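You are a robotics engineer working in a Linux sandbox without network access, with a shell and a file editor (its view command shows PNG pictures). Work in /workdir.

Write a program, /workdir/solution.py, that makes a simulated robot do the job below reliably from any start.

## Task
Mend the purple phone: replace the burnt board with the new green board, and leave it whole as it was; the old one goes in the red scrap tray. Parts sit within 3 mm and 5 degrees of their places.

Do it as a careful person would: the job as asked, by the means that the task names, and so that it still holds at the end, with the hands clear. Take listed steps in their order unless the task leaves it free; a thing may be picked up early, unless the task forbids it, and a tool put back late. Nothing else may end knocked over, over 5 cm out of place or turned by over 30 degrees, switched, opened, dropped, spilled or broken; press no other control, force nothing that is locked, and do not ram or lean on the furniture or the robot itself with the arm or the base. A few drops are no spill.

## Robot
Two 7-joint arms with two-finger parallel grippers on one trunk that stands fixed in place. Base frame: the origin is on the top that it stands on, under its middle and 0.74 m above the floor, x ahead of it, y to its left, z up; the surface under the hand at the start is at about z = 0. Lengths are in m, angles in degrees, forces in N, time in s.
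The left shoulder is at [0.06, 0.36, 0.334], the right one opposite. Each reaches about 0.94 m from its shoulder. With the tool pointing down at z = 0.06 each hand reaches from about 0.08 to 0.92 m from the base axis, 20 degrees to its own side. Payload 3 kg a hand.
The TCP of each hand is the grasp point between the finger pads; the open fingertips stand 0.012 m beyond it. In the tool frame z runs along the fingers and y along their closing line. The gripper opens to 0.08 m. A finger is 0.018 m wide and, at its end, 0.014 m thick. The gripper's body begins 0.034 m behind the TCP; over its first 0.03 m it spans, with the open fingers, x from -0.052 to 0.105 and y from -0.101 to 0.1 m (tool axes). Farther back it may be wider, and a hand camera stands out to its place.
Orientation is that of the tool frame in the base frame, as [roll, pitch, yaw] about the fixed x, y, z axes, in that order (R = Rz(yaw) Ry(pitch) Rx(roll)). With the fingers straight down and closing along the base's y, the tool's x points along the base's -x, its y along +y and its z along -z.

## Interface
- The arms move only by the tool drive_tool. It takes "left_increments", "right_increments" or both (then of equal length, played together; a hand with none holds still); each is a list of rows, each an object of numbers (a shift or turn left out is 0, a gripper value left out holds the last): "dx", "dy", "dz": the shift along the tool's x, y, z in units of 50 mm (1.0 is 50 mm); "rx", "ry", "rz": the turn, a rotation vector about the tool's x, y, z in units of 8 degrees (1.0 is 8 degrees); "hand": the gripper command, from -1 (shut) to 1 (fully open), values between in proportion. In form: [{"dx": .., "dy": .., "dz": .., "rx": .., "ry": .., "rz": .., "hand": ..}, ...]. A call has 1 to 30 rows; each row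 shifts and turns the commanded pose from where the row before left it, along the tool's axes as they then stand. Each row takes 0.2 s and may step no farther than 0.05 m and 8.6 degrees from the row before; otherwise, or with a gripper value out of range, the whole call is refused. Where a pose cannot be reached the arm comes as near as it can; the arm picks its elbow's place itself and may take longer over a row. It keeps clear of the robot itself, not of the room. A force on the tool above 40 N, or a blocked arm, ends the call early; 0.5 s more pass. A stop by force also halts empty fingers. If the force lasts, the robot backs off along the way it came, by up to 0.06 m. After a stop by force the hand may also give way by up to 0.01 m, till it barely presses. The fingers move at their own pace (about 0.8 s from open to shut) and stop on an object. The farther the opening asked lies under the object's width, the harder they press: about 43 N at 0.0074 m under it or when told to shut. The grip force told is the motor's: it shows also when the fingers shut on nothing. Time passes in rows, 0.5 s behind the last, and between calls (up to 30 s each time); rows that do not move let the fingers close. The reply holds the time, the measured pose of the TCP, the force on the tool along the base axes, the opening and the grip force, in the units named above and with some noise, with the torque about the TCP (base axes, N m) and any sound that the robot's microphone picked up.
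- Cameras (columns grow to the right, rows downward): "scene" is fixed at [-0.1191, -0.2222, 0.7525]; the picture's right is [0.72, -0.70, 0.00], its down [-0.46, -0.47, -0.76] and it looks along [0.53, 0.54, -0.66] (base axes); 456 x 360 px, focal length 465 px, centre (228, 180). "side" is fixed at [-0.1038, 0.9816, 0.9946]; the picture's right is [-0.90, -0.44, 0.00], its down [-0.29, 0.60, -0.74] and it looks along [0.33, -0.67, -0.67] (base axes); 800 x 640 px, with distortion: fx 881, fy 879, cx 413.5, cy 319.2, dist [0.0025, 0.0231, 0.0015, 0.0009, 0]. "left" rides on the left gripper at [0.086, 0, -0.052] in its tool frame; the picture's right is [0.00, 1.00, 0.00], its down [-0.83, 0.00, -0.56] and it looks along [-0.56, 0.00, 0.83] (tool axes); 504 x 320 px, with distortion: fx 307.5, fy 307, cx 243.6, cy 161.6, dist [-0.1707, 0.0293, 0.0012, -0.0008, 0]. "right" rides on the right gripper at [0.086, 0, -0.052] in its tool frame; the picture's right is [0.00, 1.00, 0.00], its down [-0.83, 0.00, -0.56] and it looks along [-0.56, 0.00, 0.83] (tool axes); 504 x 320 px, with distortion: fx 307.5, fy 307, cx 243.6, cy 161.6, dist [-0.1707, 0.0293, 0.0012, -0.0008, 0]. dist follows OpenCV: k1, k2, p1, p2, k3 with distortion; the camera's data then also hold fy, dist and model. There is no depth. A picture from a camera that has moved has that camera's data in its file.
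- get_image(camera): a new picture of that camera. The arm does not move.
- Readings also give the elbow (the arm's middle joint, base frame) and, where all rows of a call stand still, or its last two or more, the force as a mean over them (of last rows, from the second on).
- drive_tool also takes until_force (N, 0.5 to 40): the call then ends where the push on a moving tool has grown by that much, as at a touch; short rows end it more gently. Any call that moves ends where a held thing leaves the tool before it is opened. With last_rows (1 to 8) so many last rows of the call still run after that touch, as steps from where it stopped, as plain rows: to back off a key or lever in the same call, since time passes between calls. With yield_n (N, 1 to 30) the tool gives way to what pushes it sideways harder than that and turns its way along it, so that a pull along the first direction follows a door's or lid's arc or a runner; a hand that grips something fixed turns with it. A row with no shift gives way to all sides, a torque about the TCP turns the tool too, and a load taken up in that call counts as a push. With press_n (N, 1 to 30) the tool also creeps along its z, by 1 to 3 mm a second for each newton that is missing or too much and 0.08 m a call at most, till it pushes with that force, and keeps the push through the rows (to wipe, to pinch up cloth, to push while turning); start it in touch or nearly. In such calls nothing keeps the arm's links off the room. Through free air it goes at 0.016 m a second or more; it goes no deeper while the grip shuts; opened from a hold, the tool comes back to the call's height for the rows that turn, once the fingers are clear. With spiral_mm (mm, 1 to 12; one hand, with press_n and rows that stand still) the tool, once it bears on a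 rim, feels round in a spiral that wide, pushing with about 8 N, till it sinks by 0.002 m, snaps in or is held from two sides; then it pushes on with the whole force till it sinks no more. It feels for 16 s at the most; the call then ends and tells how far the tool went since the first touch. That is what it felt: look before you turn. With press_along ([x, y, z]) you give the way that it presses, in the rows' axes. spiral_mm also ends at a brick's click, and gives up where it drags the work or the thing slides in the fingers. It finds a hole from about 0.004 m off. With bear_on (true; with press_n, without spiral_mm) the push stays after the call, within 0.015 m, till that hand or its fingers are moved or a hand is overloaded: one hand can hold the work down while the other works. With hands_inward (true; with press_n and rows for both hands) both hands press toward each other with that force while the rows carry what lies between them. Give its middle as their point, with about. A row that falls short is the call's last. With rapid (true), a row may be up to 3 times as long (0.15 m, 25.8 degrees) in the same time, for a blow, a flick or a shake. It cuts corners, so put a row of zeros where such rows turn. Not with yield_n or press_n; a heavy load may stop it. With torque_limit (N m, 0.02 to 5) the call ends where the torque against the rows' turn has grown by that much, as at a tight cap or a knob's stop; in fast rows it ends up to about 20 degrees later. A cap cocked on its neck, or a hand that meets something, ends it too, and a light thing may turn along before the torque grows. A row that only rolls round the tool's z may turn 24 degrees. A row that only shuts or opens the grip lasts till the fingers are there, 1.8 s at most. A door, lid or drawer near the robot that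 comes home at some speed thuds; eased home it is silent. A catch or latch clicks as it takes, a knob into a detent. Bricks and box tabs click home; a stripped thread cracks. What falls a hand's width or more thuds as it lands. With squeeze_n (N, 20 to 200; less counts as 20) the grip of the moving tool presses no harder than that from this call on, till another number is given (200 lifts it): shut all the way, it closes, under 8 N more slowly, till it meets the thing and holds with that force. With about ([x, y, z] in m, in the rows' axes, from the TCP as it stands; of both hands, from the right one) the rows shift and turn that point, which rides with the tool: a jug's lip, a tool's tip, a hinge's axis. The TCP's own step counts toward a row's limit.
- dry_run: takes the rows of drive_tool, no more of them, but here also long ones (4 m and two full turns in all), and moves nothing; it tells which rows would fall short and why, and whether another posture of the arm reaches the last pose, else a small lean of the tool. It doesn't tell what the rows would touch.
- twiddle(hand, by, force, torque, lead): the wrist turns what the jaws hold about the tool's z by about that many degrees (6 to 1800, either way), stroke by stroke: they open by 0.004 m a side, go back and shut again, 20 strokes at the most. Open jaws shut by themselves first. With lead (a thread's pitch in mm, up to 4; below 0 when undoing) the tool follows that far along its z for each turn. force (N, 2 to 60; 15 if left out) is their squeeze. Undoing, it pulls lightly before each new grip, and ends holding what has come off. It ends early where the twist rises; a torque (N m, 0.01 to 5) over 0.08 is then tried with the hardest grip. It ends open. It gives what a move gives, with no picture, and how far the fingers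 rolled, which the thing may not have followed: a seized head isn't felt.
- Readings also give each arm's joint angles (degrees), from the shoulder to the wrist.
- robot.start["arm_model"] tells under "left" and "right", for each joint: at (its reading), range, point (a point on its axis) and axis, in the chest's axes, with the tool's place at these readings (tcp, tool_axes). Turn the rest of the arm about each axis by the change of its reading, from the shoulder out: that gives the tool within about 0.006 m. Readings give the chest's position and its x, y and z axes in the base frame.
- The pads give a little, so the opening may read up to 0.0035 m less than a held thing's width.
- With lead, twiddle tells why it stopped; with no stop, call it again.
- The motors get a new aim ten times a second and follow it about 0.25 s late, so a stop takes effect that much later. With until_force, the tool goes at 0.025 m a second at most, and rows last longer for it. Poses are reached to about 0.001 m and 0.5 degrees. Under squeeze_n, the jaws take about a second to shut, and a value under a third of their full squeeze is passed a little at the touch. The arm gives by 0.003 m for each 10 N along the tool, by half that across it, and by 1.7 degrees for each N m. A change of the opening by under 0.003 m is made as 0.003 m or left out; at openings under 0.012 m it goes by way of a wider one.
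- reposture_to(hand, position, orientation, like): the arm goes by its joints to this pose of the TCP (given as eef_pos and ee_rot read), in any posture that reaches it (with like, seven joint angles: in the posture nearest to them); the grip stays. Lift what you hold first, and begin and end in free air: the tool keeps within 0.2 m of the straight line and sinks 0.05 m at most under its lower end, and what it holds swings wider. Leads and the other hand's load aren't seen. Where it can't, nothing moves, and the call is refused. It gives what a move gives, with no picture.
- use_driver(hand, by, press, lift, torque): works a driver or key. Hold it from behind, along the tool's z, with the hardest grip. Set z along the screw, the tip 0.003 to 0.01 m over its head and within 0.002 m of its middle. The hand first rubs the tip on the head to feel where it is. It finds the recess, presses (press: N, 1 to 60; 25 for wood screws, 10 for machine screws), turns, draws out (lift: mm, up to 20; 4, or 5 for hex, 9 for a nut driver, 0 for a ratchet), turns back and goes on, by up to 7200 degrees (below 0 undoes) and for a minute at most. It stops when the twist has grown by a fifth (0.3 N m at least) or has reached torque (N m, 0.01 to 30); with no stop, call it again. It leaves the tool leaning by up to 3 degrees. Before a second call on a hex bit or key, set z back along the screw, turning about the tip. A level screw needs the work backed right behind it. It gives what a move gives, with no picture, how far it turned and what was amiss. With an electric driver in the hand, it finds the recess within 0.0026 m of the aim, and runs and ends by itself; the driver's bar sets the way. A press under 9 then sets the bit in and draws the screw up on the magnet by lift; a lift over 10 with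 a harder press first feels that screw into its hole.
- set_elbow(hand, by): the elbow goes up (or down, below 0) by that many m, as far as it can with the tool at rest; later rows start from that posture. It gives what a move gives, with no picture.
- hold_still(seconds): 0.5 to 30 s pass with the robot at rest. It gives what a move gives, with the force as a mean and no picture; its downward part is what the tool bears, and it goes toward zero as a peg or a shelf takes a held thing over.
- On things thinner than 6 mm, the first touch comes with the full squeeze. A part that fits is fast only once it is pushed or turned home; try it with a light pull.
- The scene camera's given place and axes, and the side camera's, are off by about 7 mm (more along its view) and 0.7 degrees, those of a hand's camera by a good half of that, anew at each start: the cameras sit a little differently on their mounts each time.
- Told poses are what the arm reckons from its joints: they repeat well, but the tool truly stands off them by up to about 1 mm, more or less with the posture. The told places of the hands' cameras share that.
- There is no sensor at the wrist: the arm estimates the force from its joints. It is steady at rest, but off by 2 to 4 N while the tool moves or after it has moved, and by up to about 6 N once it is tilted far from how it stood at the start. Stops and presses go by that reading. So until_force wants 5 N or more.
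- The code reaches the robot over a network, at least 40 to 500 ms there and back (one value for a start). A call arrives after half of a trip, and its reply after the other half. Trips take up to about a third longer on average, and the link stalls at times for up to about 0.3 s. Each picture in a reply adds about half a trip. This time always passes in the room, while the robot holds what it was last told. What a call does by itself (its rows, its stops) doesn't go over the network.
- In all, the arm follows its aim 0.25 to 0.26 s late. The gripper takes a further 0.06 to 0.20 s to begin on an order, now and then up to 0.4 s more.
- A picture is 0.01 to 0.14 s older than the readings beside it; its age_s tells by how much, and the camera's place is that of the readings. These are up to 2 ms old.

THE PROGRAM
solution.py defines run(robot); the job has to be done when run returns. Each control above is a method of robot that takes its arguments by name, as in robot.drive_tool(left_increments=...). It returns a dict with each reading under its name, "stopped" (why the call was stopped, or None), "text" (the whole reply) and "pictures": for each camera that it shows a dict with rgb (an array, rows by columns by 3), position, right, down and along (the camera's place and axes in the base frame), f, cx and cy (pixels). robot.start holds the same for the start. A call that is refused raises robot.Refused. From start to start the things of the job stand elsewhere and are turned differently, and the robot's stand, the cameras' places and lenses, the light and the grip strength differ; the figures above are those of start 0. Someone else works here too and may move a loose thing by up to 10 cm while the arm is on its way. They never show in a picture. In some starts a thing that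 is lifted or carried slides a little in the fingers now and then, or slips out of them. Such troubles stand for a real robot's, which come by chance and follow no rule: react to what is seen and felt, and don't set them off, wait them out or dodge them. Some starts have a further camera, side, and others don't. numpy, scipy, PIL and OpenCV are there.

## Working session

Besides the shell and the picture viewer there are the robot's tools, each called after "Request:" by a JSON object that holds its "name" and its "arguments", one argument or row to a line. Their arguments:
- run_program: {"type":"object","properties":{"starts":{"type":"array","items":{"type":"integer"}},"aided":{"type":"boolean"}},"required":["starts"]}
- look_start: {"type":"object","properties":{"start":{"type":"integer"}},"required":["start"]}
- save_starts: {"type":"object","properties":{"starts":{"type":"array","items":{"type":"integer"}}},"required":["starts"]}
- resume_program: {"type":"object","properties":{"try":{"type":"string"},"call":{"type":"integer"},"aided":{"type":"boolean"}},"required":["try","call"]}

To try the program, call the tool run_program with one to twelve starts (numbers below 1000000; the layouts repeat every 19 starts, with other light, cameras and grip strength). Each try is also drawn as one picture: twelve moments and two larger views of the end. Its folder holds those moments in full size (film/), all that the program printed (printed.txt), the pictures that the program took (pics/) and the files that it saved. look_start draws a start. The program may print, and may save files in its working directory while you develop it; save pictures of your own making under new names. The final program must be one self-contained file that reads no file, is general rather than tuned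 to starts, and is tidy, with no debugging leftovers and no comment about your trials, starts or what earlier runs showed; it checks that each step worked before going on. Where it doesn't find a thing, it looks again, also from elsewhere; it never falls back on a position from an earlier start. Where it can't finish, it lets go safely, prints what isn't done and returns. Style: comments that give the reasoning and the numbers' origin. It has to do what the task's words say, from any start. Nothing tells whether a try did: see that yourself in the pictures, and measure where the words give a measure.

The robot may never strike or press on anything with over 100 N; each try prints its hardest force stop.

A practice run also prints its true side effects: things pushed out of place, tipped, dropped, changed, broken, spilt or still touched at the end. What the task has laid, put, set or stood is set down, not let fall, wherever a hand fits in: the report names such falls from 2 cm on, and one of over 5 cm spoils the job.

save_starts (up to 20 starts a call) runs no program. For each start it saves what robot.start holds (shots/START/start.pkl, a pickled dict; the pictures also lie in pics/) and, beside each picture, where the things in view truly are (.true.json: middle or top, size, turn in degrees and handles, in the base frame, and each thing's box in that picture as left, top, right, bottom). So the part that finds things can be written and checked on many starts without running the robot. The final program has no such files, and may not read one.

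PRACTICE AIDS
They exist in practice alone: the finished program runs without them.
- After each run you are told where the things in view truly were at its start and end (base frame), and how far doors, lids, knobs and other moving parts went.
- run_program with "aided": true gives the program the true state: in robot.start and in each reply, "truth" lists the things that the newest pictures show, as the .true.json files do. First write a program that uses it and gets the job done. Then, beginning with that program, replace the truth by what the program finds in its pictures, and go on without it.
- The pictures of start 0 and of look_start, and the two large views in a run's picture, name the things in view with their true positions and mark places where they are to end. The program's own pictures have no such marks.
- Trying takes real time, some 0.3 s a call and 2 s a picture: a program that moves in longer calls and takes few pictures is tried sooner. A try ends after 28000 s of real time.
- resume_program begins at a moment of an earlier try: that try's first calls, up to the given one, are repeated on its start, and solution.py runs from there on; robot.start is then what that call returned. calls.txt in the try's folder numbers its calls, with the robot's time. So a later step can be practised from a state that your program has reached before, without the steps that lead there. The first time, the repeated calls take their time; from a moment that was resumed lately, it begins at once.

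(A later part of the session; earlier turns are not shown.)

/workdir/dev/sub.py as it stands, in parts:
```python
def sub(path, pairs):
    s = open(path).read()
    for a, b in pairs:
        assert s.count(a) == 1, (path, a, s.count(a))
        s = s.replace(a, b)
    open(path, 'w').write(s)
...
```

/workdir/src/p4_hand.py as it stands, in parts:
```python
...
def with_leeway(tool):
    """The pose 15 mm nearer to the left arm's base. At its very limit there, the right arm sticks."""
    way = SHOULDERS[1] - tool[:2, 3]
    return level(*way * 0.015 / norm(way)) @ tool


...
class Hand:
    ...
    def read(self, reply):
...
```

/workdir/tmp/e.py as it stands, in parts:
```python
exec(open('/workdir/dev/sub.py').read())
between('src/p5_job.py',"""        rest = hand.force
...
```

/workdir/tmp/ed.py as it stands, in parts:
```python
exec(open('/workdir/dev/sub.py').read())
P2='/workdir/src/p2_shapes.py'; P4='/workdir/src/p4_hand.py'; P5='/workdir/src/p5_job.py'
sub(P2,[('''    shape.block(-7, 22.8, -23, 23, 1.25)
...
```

```bash
cd /workdir && cat src/p5_job.py
```

```text
# ------------------------------------------------------------------------------------------- job

CARRY = 0.044  # a carried part's underside: 4 mm over the whole phone, and under 5 cm over the mat
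HOVER = 0.052  # the empty hand's lowest point: 12 mm over the phone
SUPPORTS = (0.0, 0.0135, 0.034)  # the mat, the board's rest or the holder's base, the open phone
GRIP = 40  # N; the pull that frees a part is borne by the pads' friction alone
MOVED = 0.11  # someone may move a thing by 0.1 m
CELL = 0.005  # the grain of the plan of the mat
SLOPE = 1.4  # the leaflet behind the mat leans back at 54 degrees
MEETING = (0.38, 0.0, 0.19)  # here both hands can lie level and point at each other

# Poses (x, y, z, yaw, lean) that together show the bench between the robot and the leaflet.
SURVEY = ((0.35, 0.12, 0.32, 0, 35), (0.30, 0.22, 0.24, 0, 30), (0.33, -0.04, 0.24, 0, 25))
# Two lower poses round a place, from which even the speaker is 14 px wide. Their rays cross at 25
# degrees, and both show 0.14 by 0.2 m.
SEARCH_LOOKS = ((0.025, -0.035, 0.11, 0, 25), (-0.01, 0.035, 0.11, 0, 10))
SEARCH_PLACES = list(itertools.product((0.18, 0.29, 0.40), (-0.18, -0.05, 0.08, 0.21, 0.34)))
# Poses over the phone that differ enough to tell the camera's shifts from its turns.
CALIBRATION = ((-0.03, 0, 0.13, 0, 0), (0.03, 0, 0.12, 0, 25),
               (-0.03, 0, 0.09, -30, 0), (-0.03, 0, 0.09, 30, 0))


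class Thing:
    def __init__(self, name, shape):
        self.name, self.shape = name, shape
        self.frame = None  # where it was last seen


class Part(Thing):
    """A part of the phone. These numbers are given in mm:

    home: its seat's x and z in the holder's frame.
    spot: where it is best laid aside, as x from the robot and y from the holder.
    grasp, pull: the TCP's x and z in its own frame, for putting it in and for pulling it out. At
    z = 13.6 the fingertips end 1.2 mm above its underside, and so above the phone's rim.
    """

    def __init__(self, name, shape, home, spot, grasp=(0, 13.6), pull=None):
        super().__init__(name, shape)
        self.face = shape  # shape is the side that it turns up
        self.spot, self.home = np.multiply(spot, MM), level(home[0] * MM, 0, home[1] * MM)
        self.grasp, self.pull = (down(x * MM, 0, z * MM) for x, z in (grasp, pull or grasp))
        self.seated = True

    def middle(self):
        """The middle of its top."""
        x0, x1, _, _ = self.shape.bounds()
        return np.array([(x0 + x1) / 2, 0, self.shape.top])

    def crest(self):
        """Where to drag it: its middle or, from a lean of 10 degrees on, by its raised edge.

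        On the slope itself the fingertips would slide off.
        """
        x0, x1, _, y1 = self.shape.bounds()
        half = np.maximum(np.array([(x1 - x0) / 2, y1]) - 0.006, 0)  # the tips then overhang it
        return self.middle() + np.r_[half * np.clip(6 * self.frame[2, :2], -1, 1), 0]

    def width(self, grasp):
        x0, x1, y0, y1, _ = self.shape.blocks[0]
        return y1 - y0 if abs(grasp[1, 1]) > 0.7 else x1 - x0

    def grasps(self):
        """Ways to grip it, as (cost, kind, grasp): its own grasp turned, leaned, rolled and slid.

        A turn by 90 degrees grips it by its ends. Each departure from its own grasp costs about
        as much as a millimetre of bite. Grasps of one kind need the same reach of the arm.
        """
        x0, x1, *_ = self.shape.blocks[0]
        for turn, lean, roll, slide in itertools.product(
                (0, 180, 90, 270), (0, 15, 25, -15), (0, 12, -12), (0, 5, -5, 18, -18)):
            width = self.width(level(0, 0, 0, turn))
            if width < 0.07:  # the fingers open to 0.08 m
                x = (x0 + x1) / 2 if turn % 180 else self.grasp[0, 3]
                z = self.grasp[2, 3] - TIP - width / 2 * np.sin(np.radians(abs(roll)))
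                tips = level(x, 0, z, turn) @ pose((slide * MM, 0, 0), (roll, 0, 0))
                cost = (turn != 0) + (turn == 270) + abs(lean) / 40 + abs(roll) / 12
                cost += min(abs(slide) / 7, 1)
                yield cost, (turn, lean), tips @ down(0, 0, 0, 0, lean) @ up(-TIP)

    def bite(self, grasp):
        """How deep, in mm, the worse of the two pads holds it, as a mean over its best 5 mm."""
        x0, x1, y0, y1, top = self.shape.blocks[0]
        sides = np.array([1, -1]) * (self.width(grasp) / 2 - 2 * MM)
        x, y, z = apply(grasp, grid(np.arange(-9, 10) * MM, sides, TIP)).T
        depth = np.clip(top - z, 0, top) * ((x0 < x) & (x < x1) & (y0 < y) & (y < y1))
        return np.sort(depth)[:, -5:].mean(1).min() / MM


class Job:
    def __init__(self, robot):
        self.robot, self.hand, self.helper = robot, Hand(robot, "right"), Hand(robot, "left")
        self.told_mount = inv(self.hand.tool) @ camera_frame(robot.start["pictures"]["right"])
        self.mount = self.told_mount
        self.survey = []  # the first wide views
        self.plan = self.bare = None  # points on the bench, and which of them show bare mat
        self.leaflet = np.inf  # the x of its foot
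        self.held, self.hold = None, None  # the part in the hand, and its frame in the tool's
        self.hold_seen = False  # whether the last picture bore that frame out
        self.failed = []  # the tool's poses in grasps that did not work

        self.holder = Thing("phone", draw_phone())
        self.tray = Thing("scrap tray", draw_tray())
        self.rest = Thing("board's rest", draw_rest())
        # The spots leave room round each part, and no part is carried over another.
        self.cover = Part("back cover", draw_cover(), (0, 30), (385, -215))
        # The pads are twice as wide as the speaker, so they grip it off its middle: clear of the
        # battery's guides when pulling, and clear of the board's blocks when putting it in.
        self.covering = [
            self.cover,
            Part("aerial", draw_aerial(), (-49.5, 31), (315, -122), (0, 14)),
            Part("battery", draw_battery(), (-6, 32), (392, -122), (0, 13.3)),
            Part("speaker", draw_speaker(), (-43.4, 32), (268, -120), (4, 13.5), (-2.5, 13.2))]
        self.old = Part("burnt board", draw_board("brown", "gold", "black"), (-51, 31), (200, 0))
        self.new = Part("new board", draw_board("green", "silver", "silver"), (-51, 31), (200, 0))
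        self.new.seated = False
        self.parts = self.covering + [self.old, self.new]

    # ----- looking

    def look(self):
        picture = self.hand.call("get_image", camera="right")["pictures"]["right"]
        tool = camera_frame(picture) @ inv(self.told_mount)
        return View(picture, tool, self.hand.gap, self.mount)

    def look_from(self, place):
        self.hand.travel(place)
        return self.look()

    def mat(self):
        """The mat's height as the arm reckons it."""
        return 0.0 if self.holder.frame is None else self.holder.frame[2, 3]

    def seat(self, part):
        return self.holder.frame @ part.home

    def note(self, thing, frame):
        """Notes where a thing is. The holder is a surer guide to seated parts than their edges."""
        thing.frame = frame
        for part in self.parts:
            if part.seated and thing is self.holder:
                part.frame = self.seat(part)

    def placed(self):
        """All things whose place is known."""
        things = [self.holder, self.tray, self.rest] + self.parts
        return [thing for thing in things if thing.frame is not None]

    def accept(self, view, thing, fits, least):
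        """Takes the best fit that has the thing's colour as its frame, if it agrees well enough."""
        for frame, score in sorted(fits, key=score_of, reverse=True):
            mistaken = thing is self.old and colour_fits(view, self.new.shape, frame)
            mistaken |= frame[0, 3] > self.leaflet  # the leaflet has pictures of the parts
            if score >= least and colour_fits(view, thing.shape, frame) and not mistaken:
                self.note(thing, frame)
                return score
        return 0.0

    def see(self, view, thing, least=0.0):
        """Measures a thing where it is expected. Returns the agreement, or 0 if it is not there."""
        fit = track(view, thing.shape, thing.frame, LYING)
        return self.accept(view, thing, [fit], max(thing.shape.fair, least))

    def sight(self, view, thing):
        """Finds a thing that may have been moved: in this view, or else from elsewhere."""
        score = self.see(view, thing)
        if score < SURE:
            fits = level_fits([view], thing.shape, thing.frame, MOVED)
            if not self.accept(view, thing, fits, max(SURE, score + 0.1)) and not score:
                self.hunt(thing)

    def search(self, thing):
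        """Yields places, each with two views: the thing's last place, then ever farther ones."""
        x, y = SURVEY[0][:2] if thing.frame is None else thing.frame[:2, 3]
        places = [(np.clip(x, 0.18, 0.40), y)]  # farther out, the hand would meet the leaflet
        places += sorted(SEARCH_PLACES, key=lambda place: np.hypot(place[0] - x, place[1] - y))
        self.hand.untangle()
        if not self.held:
            self.hand.grip(0.08)  # takes the fingers out of the picture's middle
        for x, y in places:
            back = max(0.24 - x, 0)  # the hand has no room nearer, but leaning looks 3 mm a degree
            looks = [level(x + back, y) @ down(*look) @ pose(spin=(0, back / 0.003, 0))
                     for look in SEARCH_LOOKS]
            if self.hand.reaches(*looks):
                yield level(x, y, self.mat()), [self.look_from(look) for look in looks]

    def hunt(self, thing):
        """Finds a thing that is not where it was.

        A fair fit is used only if no good one shows from the five nearest places. Farther off than
        a move and a bounce could take the thing, the fit has to be sure.
        """
        best, side, last = 0.0, thing.shape, thing.frame
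        for count, (place, views) in enumerate(self.search(thing), 1):
            if isinstance(thing, Part):
                self.see(views[0], self.holder, SURE)  # whatever went wrong may have shifted it
                sides = fallen_fits(views, thing.face, [up(z) @ place for z in SUPPORTS], MOVED)
            else:
                sides = [(side, level_fits(views, side, place, MOVED))]
            for shape, fits in sides:
                thing.shape = shape
                fits = [(frame, score) for frame, score in fits if self.borne(thing, frame)
                        and (score >= SURE or last is None or close_to(frame, last, 0.2, 181))]
                score = self.accept(views[0], thing, fits, max(best, FAIR))
                if score:
                    best, side = score, shape
            thing.shape = side
            if best >= GOOD or (best and count >= 5):
                return
        if not best:
            raise Stuck(f"the {thing.name} was not found")

    def borne(self, thing, frame):
        """Whether a thing could lie there: on something known, or on the rest if that was moved.

        A part also has to stand out from what is known, as a jaw looks like the speaker's back.
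        """
        x0, x1, y0, y1 = thing.shape.bounds()
        points = apply(frame, grid(np.linspace(x0, x1, 5), np.linspace(y0, y1, 5), 0))
        gap = self.clearance(points.reshape(-1, 3), thing)
        if not isinstance(thing, Part):
            return gap < 0.006
        top = apply(frame, np.array([[(x0 + x1) / 2, 0, thing.shape.blocks[0][4]]]))
        return gap < 0.006 + SUPPORTS[1] * (thing is self.new) and self.clearance(top, thing) > MM

    def measure_hold(self, view):
        """Sees how the held part sits in the fingers, where it may have slid or swung."""
        part = self.held
        part.frame = view.tool @ self.hold
        fits = [track(view, part.shape, part.frame, HELD)]
        if fits[0][1] < SURE:
            frame, score = track(view, part.shape, part.frame, ASKEW)
            fits.append((frame, score - 0.1))
        self.hold_seen = self.accept(view, part, fits, part.shape.fair) > 0
        self.hold = inv(view.tool) @ part.frame

    # ----- getting ready

    def get_ready(self):
        """Moves the left hand aside, calibrates the right camera and finds the three things."""
        self.helper.travel(down(*PARKED[0] * self.helper.mirror))
        self.hand.settle(*READY)
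        self.survey = [self.look_from(down(*place)) for place in SURVEY]
        self.set_mount(mount_from_fingers(self.survey, self.told_mount))
        self.find(self.holder)
        self.calibrate()
        self.map_mat()
        self.find(self.tray)
        self.find(self.new, SUPPORTS[1])
        if self.new.frame[2, 3] > self.mat() + SUPPORTS[1] / 2:
            self.rest.frame = at_height(self.new.frame, self.mat())

    def set_mount(self, mount):
        self.mount = mount
        for view in self.survey:
            view.set_mount(mount)

    def map_mat(self):
        """Notes where the first views show bare mat, and where the leaflet stands behind it.

        The leaflet's foot is taken from a strip right of the holder, where nothing else stands.
        """
        self.plan = grid(np.arange(0.14, 0.56, CELL), np.arange(-0.35, 0.4, CELL), self.mat())
        blue = np.any([view.shows(self.plan) & has_hue(view.colours(self.plan), COLOURS["blue"])
                       for view in self.survey], 0)
        self.bare = cv2.medianBlur(blue.astype(np.uint8), 3)  # drops the mat's printed lines
        beside = np.abs(self.plan[0, :, 1] - self.holder.frame[1, 3] + 0.14) < 0.07
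        ends = (self.plan[..., 0] * self.bare).max(0)[beside]
        self.leaflet = max(np.percentile(ends, 10), self.holder.frame[0, 3] + 0.11)

    def find(self, thing, height=0.0):
        for view, place in zip(self.survey, SURVEY):
            around = level(place[0] - 0.04, place[1], self.mat() + height)
            if self.accept(view, thing, level_fits([view], thing.shape, around, place[2]), GOOD):
                return
        self.hunt(thing)

    def calibrate(self):
        holder = self.holder
        for _ in range(3):
            views = [self.look_from(holder.frame @ down(*place)) for place in CALIBRATION]
            mount, frame, score = mount_from_phone(views, self.mount, holder.shape, holder.frame)
            if score >= SURE and colour_fits(views[0], self.cover.shape, frame @ self.cover.home):
                self.set_mount(mount)
                self.note(holder, frame)
                return
            self.hunt(holder)
        raise Stuck("the phone could not be measured")

    # ----- taking a part

    def take(self, part):
        """Grips a part wherever it is, and lifts it to the carrying height."""
        hand = self.hand
        for _ in range(5):
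            grasp = self.approach(part)
            if grasp is not None:
                break
        else:
            raise Trouble("it does not stay where it was seen")
< truncated lines 302-421 >
...catch. While that holds, the arm stays short of its aim.

        The holder's near end lifts at 14 N, and a catch may take a little more. Short tugs, ever
        harder, then add the holder's inertia to its weight: the aim is taken back within 0.2 s,
        long before the arm is there.
        """
        hand, start = self.hand, self.hand.aim
        self.holder.shape = draw_holder()  # the cover is no guide to it any more
        try:
            for tug in (0, 0.04, 0.05, 0.07, 0.09):
                if tug:
                    hand.drive([{"dz": -tug / 0.05}, {"dz": (tug + 0.002) / 0.05}], rapid=True)
                    hand.aim = up(-0.002) @ hand.aim
                hand.move(up(0.01) @ start, step=0.001, trust=0)
                if hand.aim[2, 3] - hand.tool[2, 3] < 0.003 and hand.force[2] > -8:
                    part.seated = False
                    return
            hand.move(up(0.001) @ start, step=0.001, trust=0)
            raise Trouble("it did not come off")
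        finally:
            part.seated &= hand.open_catches <= catches  # it may pop and then leave the fingers

    # ----- putting a part down

    def carry(self, frame):
        """Carries the held part low to over that frame, and looks how it sits by then."""
        goal = at_height(frame, self.mat() + CARRY) @ inv(self.hold)
        self.hand.travel(self.raised(goal, CARRY), step=0.02)
        view = self.look()
        self.measure_hold(view)
        return view

    def release(self, room):
        """Opens to room more than the held part's width, and rises."""
        hand, part, width = self.hand, self.held, self.hand.gap + MM
        part.frame, self.held = hand.tool @ self.hold, None
        hand.grip(width + 0.006)  # the first step frees it without a jerk
        if room > 0.006:
            hand.grip(width + room)
        hand.aim = hand.tool
        self.rise(HOVER)

    def set_down(self, frame, room):
        """Lowers the held part till it touches at that frame, lets go, and sees where it lies."""
        part = self.held
        self.hand.lower(frame @ inv(self.hold), 0.005)
        self.release(room)
        part.frame = frame
        self.sight(self.look(), part)

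    def free_spot(self, part, wish, grasp):
        """The bare mat nearest to the place wished for that has room for the part and the hand.

        The hand has to fit in with the grasp that brings the part, and with the part's own.
        """
        hands = np.vstack([apply(each, hand_points(part.width(each), 0.015))
                           for each in (grasp, part.grasp)])
        hands[:, 2] = np.maximum(hands[:, 2], MM)  # the mat itself is no obstacle
        empty = np.ones_like(self.bare)
        for other in self.placed():
            x, y, _ = np.moveaxis(apply(inv(other.frame), self.plan), -1, 0)
            for x0, x1, y0, y1, _ in other.shape.blocks if other is not part else ():
                empty[(x0 < x) & (x < x1) & (y0 < y) & (y < y1)] = 0
        reach = np.max(hands[:, 0] - hands[:, 2] / SLOPE)
        free = self.plan[..., 0] + reach < self.leaflet - 0.015
        # Within 0.27 m of its shoulder the left hand can't point down, nor the right one turn.
        free &= norm(self.plan[..., :2] - SHOULDERS[1], axis=-1) > 0.28
        x0, x1, _, y1 = part.shape.bounds()
        # An open finger stands out by 0.022 m.
        for area, margins in ((self.bare, (0.005, 0.005)), (empty, (0.024, 0.03))):
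            cells = 2 * (np.add((max(-x0, x1), y1), margins) // CELL).astype(int) + 1
            free &= cv2.erode(area, np.ones(cells, np.uint8), borderValue=0) > 0
        spots = self.plan[free]
        for spot in spots[np.argsort(norm(spots[:, :2] - wish, axis=1) + 10 * cramp(spots))]:
            if all(self.clearance(hands + spot + (0, y, 0), part) > 0 for y in (-3 * MM, 3 * MM)):
                return level(*spot)
        raise Stuck(f"there is no room on the mat for the {part.name}")

    def lay_aside(self, part):
        turn = level(0, 0, 0, 45 * wrist_at_limit(inv(self.hold)))
        if part.shape is part.face.narrow_side and self.held_well():
            turn = pose((0, 0, 0.005), (0, 40, 0))  # it topples from a lean of 30 degrees on
        wish = part.spot + (0, self.holder.frame[1, 3])
        spot = self.free_spot(part, wish, turn @ inv(self.hold)) @ turn
        self.carry(spot)
        self.set_down(spot, 0.012)
        return True

    def scrap(self, part):
        """Lays the part in the tray, with the fingers closing along the tray's length."""
        tray = self.tray
        for _ in range(4):
            expected = tray.frame
            place = self.place_in_tray()
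            self.sight(self.carry(place), tray)
            if close_to(expected, tray.frame, 0.008, 10):
                self.set_down(self.place_in_tray(), 0.006)
                break
        if self.held or not self.in_tray(part):
            raise Trouble("it is not in the tray")
        return True

    def place_in_tray(self):
        """The tray's floor is 4 mm up, and a board's middle lies 7 mm ahead of its origin."""
        places = [self.tray.frame @ level(0, 0, 0.004, turn) @ level(-0.007, 0)
                  for turn in (0, 180)]
        for place in sorted(places, key=lambda place: abs(yaw_of(place @ inv(self.hold)))):
            goal = place @ inv(self.hold)
            if self.hand.reaches(up(CARRY - 0.004) @ goal, goal):
                return place
        raise Trouble("the tray is out of reach")

    def in_tray(self, part):
        """Whether a board that was just seen lies on the tray's floor."""
        if self.over_tray(part):
            self.sight(self.look(), self.tray)  # it may have been moved meanwhile
        flat = part.frame[2, 3] < self.mat() + 0.008 and tilt_of(part.frame) < 12
        return flat and self.over_tray(part)

    def over_tray(self, part):
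        x0, x1, y0, y1 = self.tray.shape.bounds()
        x, y, _ = apply(inv(self.tray.frame) @ part.frame, part.middle())
        return x0 < x < x1 and y0 < y < y1

    # ----- turning over a part that has fallen on its face

    def turn_over(self, part):
        """Passes the held part to the left hand, which lays it on the mat the other way up."""
        right, left = self.hand, self.helper
        wish = part.frame[:2, 3]
        try:
            grasp = self.hand_over(part)
            left.held_gap = left.gap
            part.shape, part.frame = part.face, self.free_spot(part, wish, grasp)
            goal = part.frame @ grasp
            right.settle(*PARKED)
            left.move(at_height(goal, MEETING[2]))
            left.move(up(CARRY) @ goal, step=0.02)
            left.lower(goal, 0.002)
            left.held_gap = 0.0
        finally:
            left.let_go()
            left.move(left.aim @ up(-0.1))
            left.settle(*PARKED)
            right.settle(*READY)

    def hand_over(self, part):
        """Returns the left hand's grasp, in the frame that the part has once it lies face up.

        The hands point at each other. The left fingers close crosswise to the right ones or, on a
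        part too long for that, beside them. They end 3 mm beyond it, to hold even a thin edge.
        """
        right, left = self.hand, self.helper
        x0, x1, y0, y1 = part.face.bounds()
        turn = 90 * round(yaw_of(inv(self.hold)) / 90)
        width, x, yaw = y1 - y0 if turn % 180 else x1 - x0, (x0 + x1) / 2, -turn - 90
        if width > 0.07:
            taken = inv(self.hold)[0, 3]
            width, x, yaw = y1 - y0, taken - np.copysign(0.025, taken), -turn
        grasp = down(x, 0, TIP - 0.003, yaw)
        left.settle(*PARKED)
        left.grip(width + 0.015)
        right.travel(down(*MEETING))
        right.move(pose(MEETING, (90, 0, 0)) @ level(0, 0, 0, -turn) @ inv(self.hold))
        self.measure_hold(self.look())
        goal = part.frame @ pose((0, 0, part.face.blocks[0][4]), (180, 0, 0)) @ grasp
        for place in (down(MEETING[0], 0.3, 0.34, -45), goal @ up(-0.1), goal @ up(-0.02)):
            left.move(place)
        if not left.move(goal, step=0.003, until_force=8):
            left.grip(width - 0.02, squeeze_n=GRIP)
        if abs(left.gap - width) > 0.004:
            raise Trouble(f"the left fingers closed to {left.gap / MM:.0f} mm")
        self.held = None
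        right.grip(right.gap + 0.012)
        right.move(right.aim @ up(-0.1))
        return grasp

    # ----- putting a part in

    def insert(self, part):
        """Lines the held part up with its seat, lowers it in and presses it home."""
        hand = self.hand
        if not any(other.seated for other in self.parts):
            hand.open_catches = self.empty_seats(part) + 1  # whatever was heard so far
        # A seat leaves about 0.5 mm of play, so a part that meets a rim is tried a little aside.
        for x, y in ((0, 0), (-0.7, 0), (0.7, 0), (0, -0.7), (0, 0.7)):
            if not self.line_up(part):
                break
            goal = self.seat(part) @ level(x * MM, y * MM) @ inv(self.hold)
            hand.move(up(0.008) @ goal, step=0.004, trust=0.8)
            hand.lower(goal, 0.002)
            if hand.tool[2, 3] - goal[2, 3] < 0.0035:  # the rims are 4.7 mm high and more
                hand.press(24, self.empty_seats(part))  # any harder, it would slide in the fingers
            if abs(hand.tool[2, 3] - goal[2, 3]) < 0.0035:  # any lower, the seat is not under it
                self.release(0.012)
                self.press_home(part)
                return True
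        print(f"{part.name}: it has to be gripped anew")
        self.lay_aside(part)
        return False

    def line_up(self, part):
        """Brings the held part to 9 mm over its seat. Returns False if it is not held well enough.

        Part and holder are measured in the same picture, so the camera's errors cancel.
        """
        hand = self.hand
        if self.held_well():
            self.sight(self.carry(self.seat(part)), self.holder)
        if not self.held_well():
            return False
        hand.travel(up(0.013) @ self.seat(part) @ inv(self.hold), step=0.02)
        for _ in range(3):
            hand.move(up(0.009) @ self.seat(part) @ inv(self.hold), step=0.004, trust=0.8)
            view = self.look()
            self.measure_hold(view)
            if not self.see(view, self.holder):
                raise Trouble("the phone is not where it was")
            lined_up = close_to(part.frame, up(0.009) @ self.seat(part), 0.002, 1.5)
            if lined_up or not self.held_well():
                break
        return self.held_well()

    def held_well(self):
        """With another grasp, the fingers might meet the phone before the part is in."""
        return self.hold_seen and close_to(inv(self.hold), self.held.grasp, 0.004, 4)

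    def empty_seats(self, part):
        """The catches that are to stay open once this part is in."""
        return sum(not other.seated for other in self.covering + [self.new] if other is not part)

    def press_home(self, part):
        """Checks a part that was put in, and presses it with shut fingers till it has snapped."""
        hand = self.hand
        for presses in range(4):
            view = self.look()
            self.sight(view, self.holder)
            part.frame = self.seat(part)
            if not self.see(view, part) or not close_to(part.frame, self.seat(part), 0.003, 3):
                raise Trouble("it does not lie in its seat")
            if hand.open_catches <= self.empty_seats(part):
                part.seated = True
                return
            if presses < 3:
                hand.grip(0.0)
                top = self.seat(part) @ down(0, 0, part.shape.blocks[0][4] + TIP)
                hand.travel(up(0.009) @ top)
                hand.lower(top, 0.006)
                hand.press(30, self.empty_seats(part))
                hand.rise(hand.tool[2, 3] + 0.016)
                hand.aim = hand.tool
                hand.grip(0.07)
                hand.travel(self.above(top))
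        raise Trouble("it was not heard to snap in")

    # ----- the whole job

    def shift(self, part, put):
        """Takes a part and puts it somewhere. After a trouble it goes on from where the part is.

        put returns False if it has laid the part down to be gripped anew.
        """
        lost = False
        for _ in range(8):
            try:
                self.hand.untangle()
                if self.held is None:
                    if lost and not part.seated:
                        self.hunt(part)
                        if part is self.old and self.in_tray(part):
                            return  # it has fallen where it belongs
                    self.take(part)
                lost = False
                if part.shape is part.face.narrow_side:
                    self.lay_aside(part)
                elif part.shape is part.face.underside and part is not self.old:
                    self.turn_over(part)
                elif put(part):
                    return
            except (Trouble, self.robot.Refused) as trouble:
                print(f"{part.name}: {trouble}; trying again")
                lost = True
                self.back_off()
        raise Stuck(f"the {part.name} could not be handled")

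    def back_off(self):
        """Rises after a trouble. A part stays in the fingers unless its catch may hold it too."""
        hand, part = self.hand, self.held
        if part:
            part.frame = hand.tool @ self.hold
            if not hand.held_gap and not part.seated:  # it has fallen
                part.frame = level(*part.frame[:2, 3], self.mat(), yaw_of(part.frame))
        if not part or not hand.held_gap or self.in_seat(part):
            self.held = None
            hand.grip(hand.gap + 0.006)
        self.rise(HOVER)

    def steps(self):
        """Off in the reverse of the leaflet's order, and on again in its order."""
        steps = [("find the phone, the tray and the new board", self.get_ready)]
        steps += [(f"take off the {part.name}", partial(self.shift, part, self.lay_aside))
                  for part in self.covering]
        steps += [("scrap the burnt board", partial(self.shift, self.old, self.scrap))]
        steps += [(f"put in the {part.name}", partial(self.shift, part, self.insert))
                  for part in [self.new] + self.covering[::-1]]
        return steps


def run(robot):
    job = Job(robot)
    steps = job.steps()
    try:
        while steps:
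            steps[0][1]()
            steps.pop(0)
    except (Stuck, Trouble, robot.Refused) as reason:
        print(f"Stopped: {reason}. Not done: {'; '.join(name for name, _ in steps)}.")
    else:
        print("The phone is whole with its new board, and the burnt one is in the scrap tray.")
    try:
        job.hand.let_go()
        job.hand.rise(0.2)
    except (Trouble, robot.Refused) as reason:
        print(f"The hand could not be taken away: {reason}.")
```

```bash
cd /workdir && sed -n 295,425p src/p5_job.py
```

```text
        hand = self.hand
        for _ in range(5):
            grasp = self.approach(part)
            if grasp is not None:
                break
        else:
            raise Trouble("it does not stay where it was seen")
        catches = hand.open_catches
        hand.grip(part.width(grasp) - 0.02, squeeze_n=GRIP)
        if not -0.003 < hand.gap - part.width(grasp) < 0.004:  # the pads give by about 1 mm
            self.failed.append(hand.tool)
            raise Trouble(f"the fingers closed to {hand.gap / MM:.0f} mm")
        hand.held_gap = hand.gap
        self.held, self.hold = part, inv(grasp)
        if self.in_seat(part):
            self.pull(part, catches)
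        else:
            hand.move(up(max(self.mat() + CARRY - part.frame[2, 3], 0.008)) @ hand.aim, step=0.01)
        self.rise(CARRY)
        self.measure_hold(self.look())

    def in_seat(self, part):
        return part.seated or close_to(part.frame, self.seat(part), 0.003, 5)

    def approach(self, part):
        """Brings the open fingers round a part. Returns the grasp, or None for another go."""
        hand = self.hand
        guide = self.holder if part.seated else part
        grasp, room = self.choose_grasp(part)
        hand.grip(part.width(grasp) + room if room else 0.08)
        view = self.look_from(self.above(part.frame @ grasp))
        self.sight(view, guide)
        if self.over_tray(part):
            self.sight(view, self.tray)

        grasp, room = self.choose_grasp(part)
        goal = part.frame @ grasp
        if not close_to(hand.tool, self.above(goal), 0.008, 10):
            return None
        if not room:
            self.drag(part, goal)
            self.hunt(part)
            return None
        if abs(hand.gap - part.width(grasp) - room) > 0.003:  # the gripper's least step
            hand.grip(part.width(grasp) + room)
        for back, step in ((0.012, 0.004), (0.005, 0.002), (0, 0.001)):  # ever more slowly
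            if hand.move(goal @ up(-back), step=step, trust=0.8, until_force=8):
                grasp = grasp @ up((inv(goal) @ hand.tool)[2, 3])  # a touch ended it higher up
                break

        # The fingers may hide most of a loose part; the opening on it then tells if it is there.
        seen = self.see(self.look(), guide)
        deep = close_to(hand.tool, goal, 0.002, 3)
        ready = (seen and deep) if part.seated else (deep or part.bite(grasp) > 2)
        if ready and close_to(hand.tool, part.frame @ grasp, 0.002, 3):
            return grasp
        self.failed.append(goal)
        raise Trouble("the fingers did not get round it")

    def raised(self, tool, height):
        """That pose of the tool, raised if need be till the whole hand is so high over the mat."""
        lowest = apply(tool, hand_points(0.06, 0.02))[:, 2].min()
        return up(max(self.mat() + height - lowest, 0)) @ tool

    def above(self, goal):
        return self.raised(goal @ up(-0.02), HOVER)

    def rise(self, height):
        self.hand.rise(self.raised(self.hand.tool, height)[2, 3])

    def clearance(self, points, without=None):
        """How far the lowest of these points stays above all that is known to lie under it."""
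        least = np.min(points[:, 2] - np.maximum(self.mat(), SLOPE * (points[:, 0] - self.leaflet)))
        for thing in self.placed():
            x, y, z = apply(inv(thing.frame), points).T
            for x0, x1, y0, y1, top in thing.shape.blocks if thing is not without else ():
                least = np.min(z[(x0 < x) & (x < x1) & (y0 < y) & (y < y1)] - top, initial=least)
        return least

    def choose_grasp(self, part):
        """The best grasp that the arm reaches, and the room by which the fingers open for it.

        Each is raised till the hand clears its surroundings, and must then still bite 2.5 mm deep.
        If none does, the room is 0 and the grasp is the place of the shut fingers on the part.
        """
        choices = [(-9, "pull", part.pull, 0.015)] if self.in_seat(part) else []
        for (cost, kind, grasp), room in itertools.product(part.grasps(), (0.015, 0.007)):
            points = hand_points(part.width(grasp), room)
            for _ in range(3):
                tool = part.frame @ grasp
                clear = self.clearance(apply(tool, points))
                if clear > 0.3 * MM or part.bite(grasp) < 2.5:
                    break
                grasp = grasp @ up(clear - 0.7 * MM)
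            if clear > 0.3 * MM and part.bite(grasp) > 2.5:
                cost += abs(yaw_of(tool)) / 120 + tilt_of(tool) / 50 + (room < 0.01)
                cost += cramp(apply(tool, WRIST)) / 0.04 + 2 * wrist_at_limit(tool)
                cost += sum(close_to(tool, other, 0.012, 35) for other in self.failed)
                cost -= 0.5 * close_to(tool, self.hand.tool, 0.07, 8)  # no dithering between two
                choices.append((cost - min(part.bite(grasp), 3.5), kind, grasp, room))
        for yaw in (0, 90):
            tool = down(*apply(part.frame, part.crest()), yaw)
            tool = up(-self.clearance(apply(tool, hand_points(0, 0)))) @ tool
            choices.append((9, yaw, inv(part.frame) @ tool, 0))
        tried = set()
        for _, kind, grasp, room in sorted(choices, key=lambda choice: choice[0]):
            goal = part.frame @ grasp
            if kind not in tried and self.hand.reaches(self.above(goal), goal, with_leeway(goal)):
                return grasp, room
            tried.add(kind)
        raise Stuck(f"the {part.name} is out of reach")

    def drag(self, part, touch):
        """Slides a part that leaves the fingers no room into the open, under their shut tips."""
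        hand = self.hand
        target = self.tray.frame
        if not self.over_tray(part):
            target = self.free_spot(part, touch[:2, 3], part.grasp)
        way = (target - touch)[:2, 3]
        way *= min(1, 0.04 / (norm(way) + MM))
        hand.grip(0.0)
        hand.lower(touch, 0.008)
        hand.stroke(way)
        self.rise(HOVER)

    def pull(self, part, catches):
        """Pulls a part out of its catch. While that holds, the arm stays short of its aim.

        The holder's near end lifts at 14 N, and a catch may take a little more. Short tugs, ever
        harder, then add the holder's inertia to its weight: the aim is taken back within 0.2 s,
        long before the arm is there.
```

```bash
cd /workdir && cat src/p1_frames.py && cat dev/dbg.py && cat dev/drop.py dev/flip.py dev/l2.sh dev/q.py
```

```text
"""Mend the purple phone: swap its burnt port board for the new green one.

The right hand takes off the cover, the aerial, the battery and the speaker and lays them on the
mat, puts the burnt board in the scrap tray, and then snaps in the new board and the four parts in
reverse order. Everything is found with the right hand's camera, by fitting the things' edges.
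A part that slips is sought and taken up again; the left hand helps if it has to be turned over.

Frames are 4 x 4 matrices in m. Drawings of things are in mm. Angles are in degrees.
"""
import itertools
import re
from functools import partial

import cv2
import numpy as np
from numpy.linalg import inv, norm
from scipy.spatial.transform import Rotation

MM = 0.001


class Trouble(Exception):
    """A step did not work. It may be tried again after a new look."""


class Stuck(Exception):
    """The job cannot be finished."""


# ---------------------------------------------------------------------------------------- frames

def pose(shift=(0, 0, 0), spin=(0, 0, 0)):
    frame = np.eye(4)
    frame[:3, :3] = Rotation.from_rotvec(spin, degrees=True).as_matrix()
    frame[:3, 3] = shift
    return frame


def level(x, y, z=0.0, yaw=0.0):
    return pose((x, y, z), (0, 0, yaw))


def up(height):
    return level(0, 0, height)


def down(x, y, z, yaw=0.0, lean=0.0):
    """The tool pointing down. A lean above 0 turns its camera toward straight down."""
    return level(x, y, z, yaw) @ pose(spin=(0, 180 + lean, 0))


def nudge(change):
    """A frame from three shifts in mm and three turns in degrees."""
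    return pose(np.asarray(change[:3]) * MM, change[3:])


def at_height(frame, z):
    return up(z - frame[2, 3]) @ frame


def apply(frame, points):
    return points @ frame[:3, :3].T + frame[:3, 3]


def spin_of(frame):
    return Rotation.from_matrix(frame[:3, :3]).as_rotvec(degrees=True)


def yaw_of(frame):
    """Taken from the y axis, which a thing shares with the tool that holds it."""
    return np.degrees(np.arctan2(-frame[0, 1], frame[1, 1]))


def tilt_of(frame):
    return np.degrees(np.arccos(min(abs(frame[2, 2]), 1.0)))


def wrap(angle):
    return (angle + 180) % 360 - 180


def close_to(a, b, distance, angle):
    return norm(a[:3, 3] - b[:3, 3]) < distance and norm(spin_of(inv(a) @ b)) < angle




# ======================= dev logging (not part of the final program)
import pickle, time, traceback
np.set_printoptions(precision=1, suppress=True, linewidth=200)
import builtins
_out = open('log.txt', 'w')
def print(*a):
    builtins.print(*a, file=_out, flush=True)
    if not isinstance(a[0], str) or not a[0].strip()[:1].isdigit(): builtins.print('%.0f s:' % LOG['t'], ' '.join(map(str, a)).replace('; trying again', '')[:90].replace('The phone is whole with its new board, and the burnt one is in the scrap tray.', 'OK'))
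LOG = dict(n=0, t=0.0, views=[], q=[], truth=[], job=None)
def six(f): return np.r_[f[:3, 3]/MM, spin_of(f)]
def xyz(f): return '[%.1f %.1f %.1f yaw %.1f tilt %.1f]' % (*(f[:3, 3]/MM), yaw_of(f), tilt_of(f))
def say(*a): print('%6.1f' % LOG['t'], *a)
_call = Hand.call
def call(self, control, **kw):
    r = _call(self, control, **kw)
    LOG['t'] = r.get('time', LOG['t'])
    if self.side == 'right' and control != 'dry_run' and 'right_joint angles' in r:
        who = [f.name for f in traceback.extract_stack()[:-1] if f.name in dir(Job) + ['lower', 'press'] and f.name not in ('shift', 'wrapped', 'call')]
        LOG['q'].append((LOG['t'], control, who, self.tool, r['right_joint angles'], len(kw.get('right_increments', ())), r['stopped']))
    if 'truth' in r and control == 'get_image': LOG['truth'] = r['truth']
    for l in r['text'].split('\n'):
        if l.startswith('heard'): say('   ', l, '-> open', self.open_catches)
    if r['stopped'] and 'limit' in r['stopped']: print('LIMIT', [f.name for f in traceback.extract_stack() if f.name in dir(Job)][-2:])
    if r['stopped']: say('    stop:', r['stopped'][:90], xyz(self.tool), 'F', self.force, 'gap', self.gap)
    if control == 'dry_run' and 'short' in r['text']: say('    dry:', r['text'][:200])
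    return r
Hand.call = call
_look = Job.look
def look(self):
    v = _look(self); LOG['n'] += 1; v.n = LOG['n']; LOG['job'] = self
    who = [f.name for f in traceback.extract_stack()[:-1] if f.name in dir(Job) and f.name not in ('look_from', 'shift', 'wrapped', 'look')]
    LOG['views'].append(dict(n=v.n, who=who, tool=v.tool, gap=v.gap, mount=self.mount, truth=LOG['truth'], held=self.held and self.held.name, hold=self.hold,
                             lens={k: x for k, x in v.lens.items() if k != 'rgb'}, fits=[]))
    return v
Job.look = look
TRUE = {'back cover': 'purple', 'aerial': 'aerial', 'battery': 'silver battery', 'speaker': 'speaker', 'burnt board': 'burnt', 'new board': 'new green', 'scrap tray': 'red scrap', 'phone': 'clamped'}
_accept = Job.accept
def accept(self, view, thing, fits, least):
    before = thing.frame
    s = _accept(self, view, thing, fits, least)
    rec = LOG['views'][view.n-1]
    best = max(fits, key=score_of) if fits else (None, 0)
    rec['fits'].append((thing.name, before, thing.frame if s else best[0], s, best[1]))
    tr = [(t['centre'], t['yaw']+90, t['tilt']) for t in rec['truth'] if TRUE[thing.name] in t['name']]
    kind = 'search' if len(fits) > 2 else 'see'
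    say('  #%d %s %s %s %.2f' % (view.n, '/'.join(rec['who']), kind, thing.name + ('(U)' if thing.shape is not getattr(thing, 'face', thing.shape) else ''), s or -best[1]), xyz(thing.frame if s else best[0]) if fits else '',
        'd', six(inv(before) @ thing.frame) if s and before is not None else '', *(['T', tr[0]] if tr else []))
    return s
Job.accept = accept
_press = Hand.press
def press(self, limit, catches):
    log = []; z0 = self.tool[2, 3]; f0 = self.force; mv = self.move
    def move(*a, **k):
        r = mv(*a, **k); log.append('%.1f:%s' % ((self.tool[2, 3]-z0)/MM, np.round(self.force-f0).astype(int).tolist())); return r
    self.move = move
    try: _press(self, limit, catches)
    finally:
        del self.move; say('    press', limit, 'from z %.1f' % (z0/MM), ' '.join(log))
Hand.press = press
def announce(name):
    f = getattr(Job, name)
    def wrapped(self, *a):
        if name != 'release': say(name.upper(), *[getattr(x, 'name', '') for x in a])
        else: say('    release at', xyz(self.hand.tool), 'part-seat', six(inv(self.seat(self.held)) @ self.hand.tool @ self.hold), 'hold', six(self.hold @ self.held.grasp))
        r = f(self, *a)
        if name == 'take': say('    gap %.1f' % (self.hand.gap/MM), 'hold', six(inv(self.hold) @ inv(a[0].grasp)), 'F', self.hand.force)
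        if name == 'map_mat': say('    leaflet %.3f' % self.leaflet)
        if name == 'calibrate': say('    mount', six(inv(self.told_mount) @ self.mount), xyz(self.holder.frame))
        return r
    setattr(Job, name, wrapped)
for name in ('take', 'insert', 'scrap', 'lay_aside', 'hunt', 'release', 'calibrate', 'drag', 'map_mat', 'turn_over'): announce(name)
_choose = Job.choose_grasp
def choose(self, part):
    g, room = _choose(self, part); T = part.frame @ g
    if not (close_to(g, part.grasp, 1e-4, 0.1) or close_to(g, part.pull, 1e-4, 0.1)):
        say('    grasp', g[:3, 3]/MM, 'turn %.0f rel tilt %.0f' % (yaw_of(g), tilt_of(g)), 'tool', xyz(T), 'room', room, 'bite %.1f' % part.bite(g))
    return g, room
Job.choose_grasp = choose
_run = run
def run(robot):
    try: _run(robot)
    finally: pickle.dump(LOG['views'], open('views.pkl', 'wb')); pickle.dump(LOG['q'], open('q.pkl', 'wb'))

# dev: lets go of each part once per carry, at a random point of the way
import zlib
LAST = 99
STEPS = range(99)
DROP = dict(rng=None, done=set(), n=0)
_carry = Job.carry
def carry(self, frame):
    h, part = self.hand, self.held
    if DROP['rng'] is None: DROP['rng'] = np.random.default_rng(zlib.crc32(self.survey[0].rgb.tobytes()))
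    key = (part.name, self.step_no); rng = DROP['rng']
    if key not in DROP['done'] and self.step_no in STEPS:
        DROP['done'].add(key)
        goal = self.raised(at_height(frame, self.mat() + CARRY) @ inv(self.hold), CARRY)
        d = norm((goal - h.aim)[:3, 3]); n = int(np.ceil(max(d/0.02, norm(spin_of(inv(h.aim) @ goal))/7)))
        if n < 25 and d > 0.05:
            far = rng.uniform(0.02, 0.13)
            far = far if rng.random() < 0.5 or self.step_no < 6 else d - far + 0.02
            k = int(np.clip(round(far/d*n), 1, n))
            rows = rows_between(h.aim, goal, 0.02)[:k + 1]
            rows[max(k - 1, 0)]['hand'] = min((h.gap + 0.02)/0.04 - 1, 1)
            h.held_gap = 0.0
            h.call('drive_tool', right_increments=rows); h.aim = h.tool
            r = h.call('get_image', camera='scene')
            tr = [(t['centre'], t['yaw']+90, t['tilt']) for t in r['truth'] if TRUE[part.name] in t['name']]
            rel = [(np.round((np.array(c) - self.holder.frame[:3, 3])/MM).astype(int).tolist(), y, t) for c, y, t in tr]
            say('DROP', part.name, rel)
            raise Trouble('dropped %s' % rel)
    return _carry(self, frame)
Job.carry = carry
_shift = Job.shift
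Job.step_no = 0
def shift(self, part, put):
    self.step_no += 1
    if self.step_no > LAST: raise Stuck('end of test')
    return _shift(self, part, put)
Job.shift = shift


# dev: lays parts aside upside down (by the hand-over, in reverse), and then reports a trouble
FLIP = dict(done=set()); WHICH = ('battery', 'speaker', 'new board', 'burnt board')
_turn, _hand_over = Job.turn_over, Job.hand_over
def flipper(name):
    f = getattr(Job, name)
    def wrapped(self, part):
        if part.name in FLIP['done'] or part.name not in WHICH or (name == 'insert' and part is not self.new): return f(self, part)
        FLIP['done'].add(part.name); say('FLIP', part.name)
        global TIP
        rng = np.random.default_rng(int(self.survey[0].rgb.sum()) % 9973 + len(FLIP['done']))
        part.frame = level(*(part.spot + (0, self.holder.frame[1, 3])))
        spot = self.free_spot
        yaw = rng.uniform(-70, 70) if part is not self.cover else rng.uniform(-15, 15)
        self.free_spot = lambda *a: spot(*a) @ level(0, 0, 0, yaw)
        ho = self.hand_over
        def deep(p):
            global TIP
            keep = TIP; TIP -= 0
            try: return ho(p)
            finally: TIP = keep
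        self.hand_over = deep
        try: _turn(self, part)
        finally: del self.free_spot, self.hand_over
        raise Trouble('flipped, yaw %.0f' % yaw)
    setattr(Job, name, wrapped)
for name in ('lay_aside', 'scrap', 'insert'): flipper(name)
#!/bin/sh
# l2.sh run from to [width]: log between two times, without failed search fits
awk -v a=$2 -v b=$3 '{t=$1+0; if (t>0) T=t} T>=a && T<=b' /workdir/runs/$1/log.txt | grep -vE "search [a-z ]* -0\.|see phone (1.00|0.9)" | sed 's/stopped in row [0-9]* (right hand): //; s/the force on the tool changed by as much as was asked; the/touch/; s/take\/approach\/measure//; s/take\/approach//; s/ d \[[^]]*\]//; s/  */ /g' | uniq | cut -c1-${4:-165}
import pickle,sys,numpy as np
run,t0,t1=sys.argv[1],float(sys.argv[2]),float(sys.argv[3])
for t,c,who,T,j,n,st in pickle.load(open(f'/workdir/runs/{run}/q.pkl','rb')):
    if t0<=t<=t1: print('%.1f'%t,c[:5],'/'.join(who)[-30:],np.round(T[:3,3]*1000,1),'yaw %.1f tilt %.1f'%(np.degrees(np.arctan2(-T[0,1],T[1,1])),np.degrees(np.arccos(min(1,abs(T[2,2]))))),np.round(j).astype(int),n,(st or '')[:30])
```

```bash
cd /workdir && python - <<'E'
exec(open('dev/sub.py').read())
sub('src/p4_hand.py',[('"""The pose 15 mm nearer to the left arm\'s base. At its very limit there, the right arm sticks."""','"""The pose 15 mm nearer to the left arm\'s base, where the right arm sticks at its limit."""')])
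E
dev/build.sh && awk 'length>100' tmp/clean.py
```

```text
1615 tmp/clean.py
```

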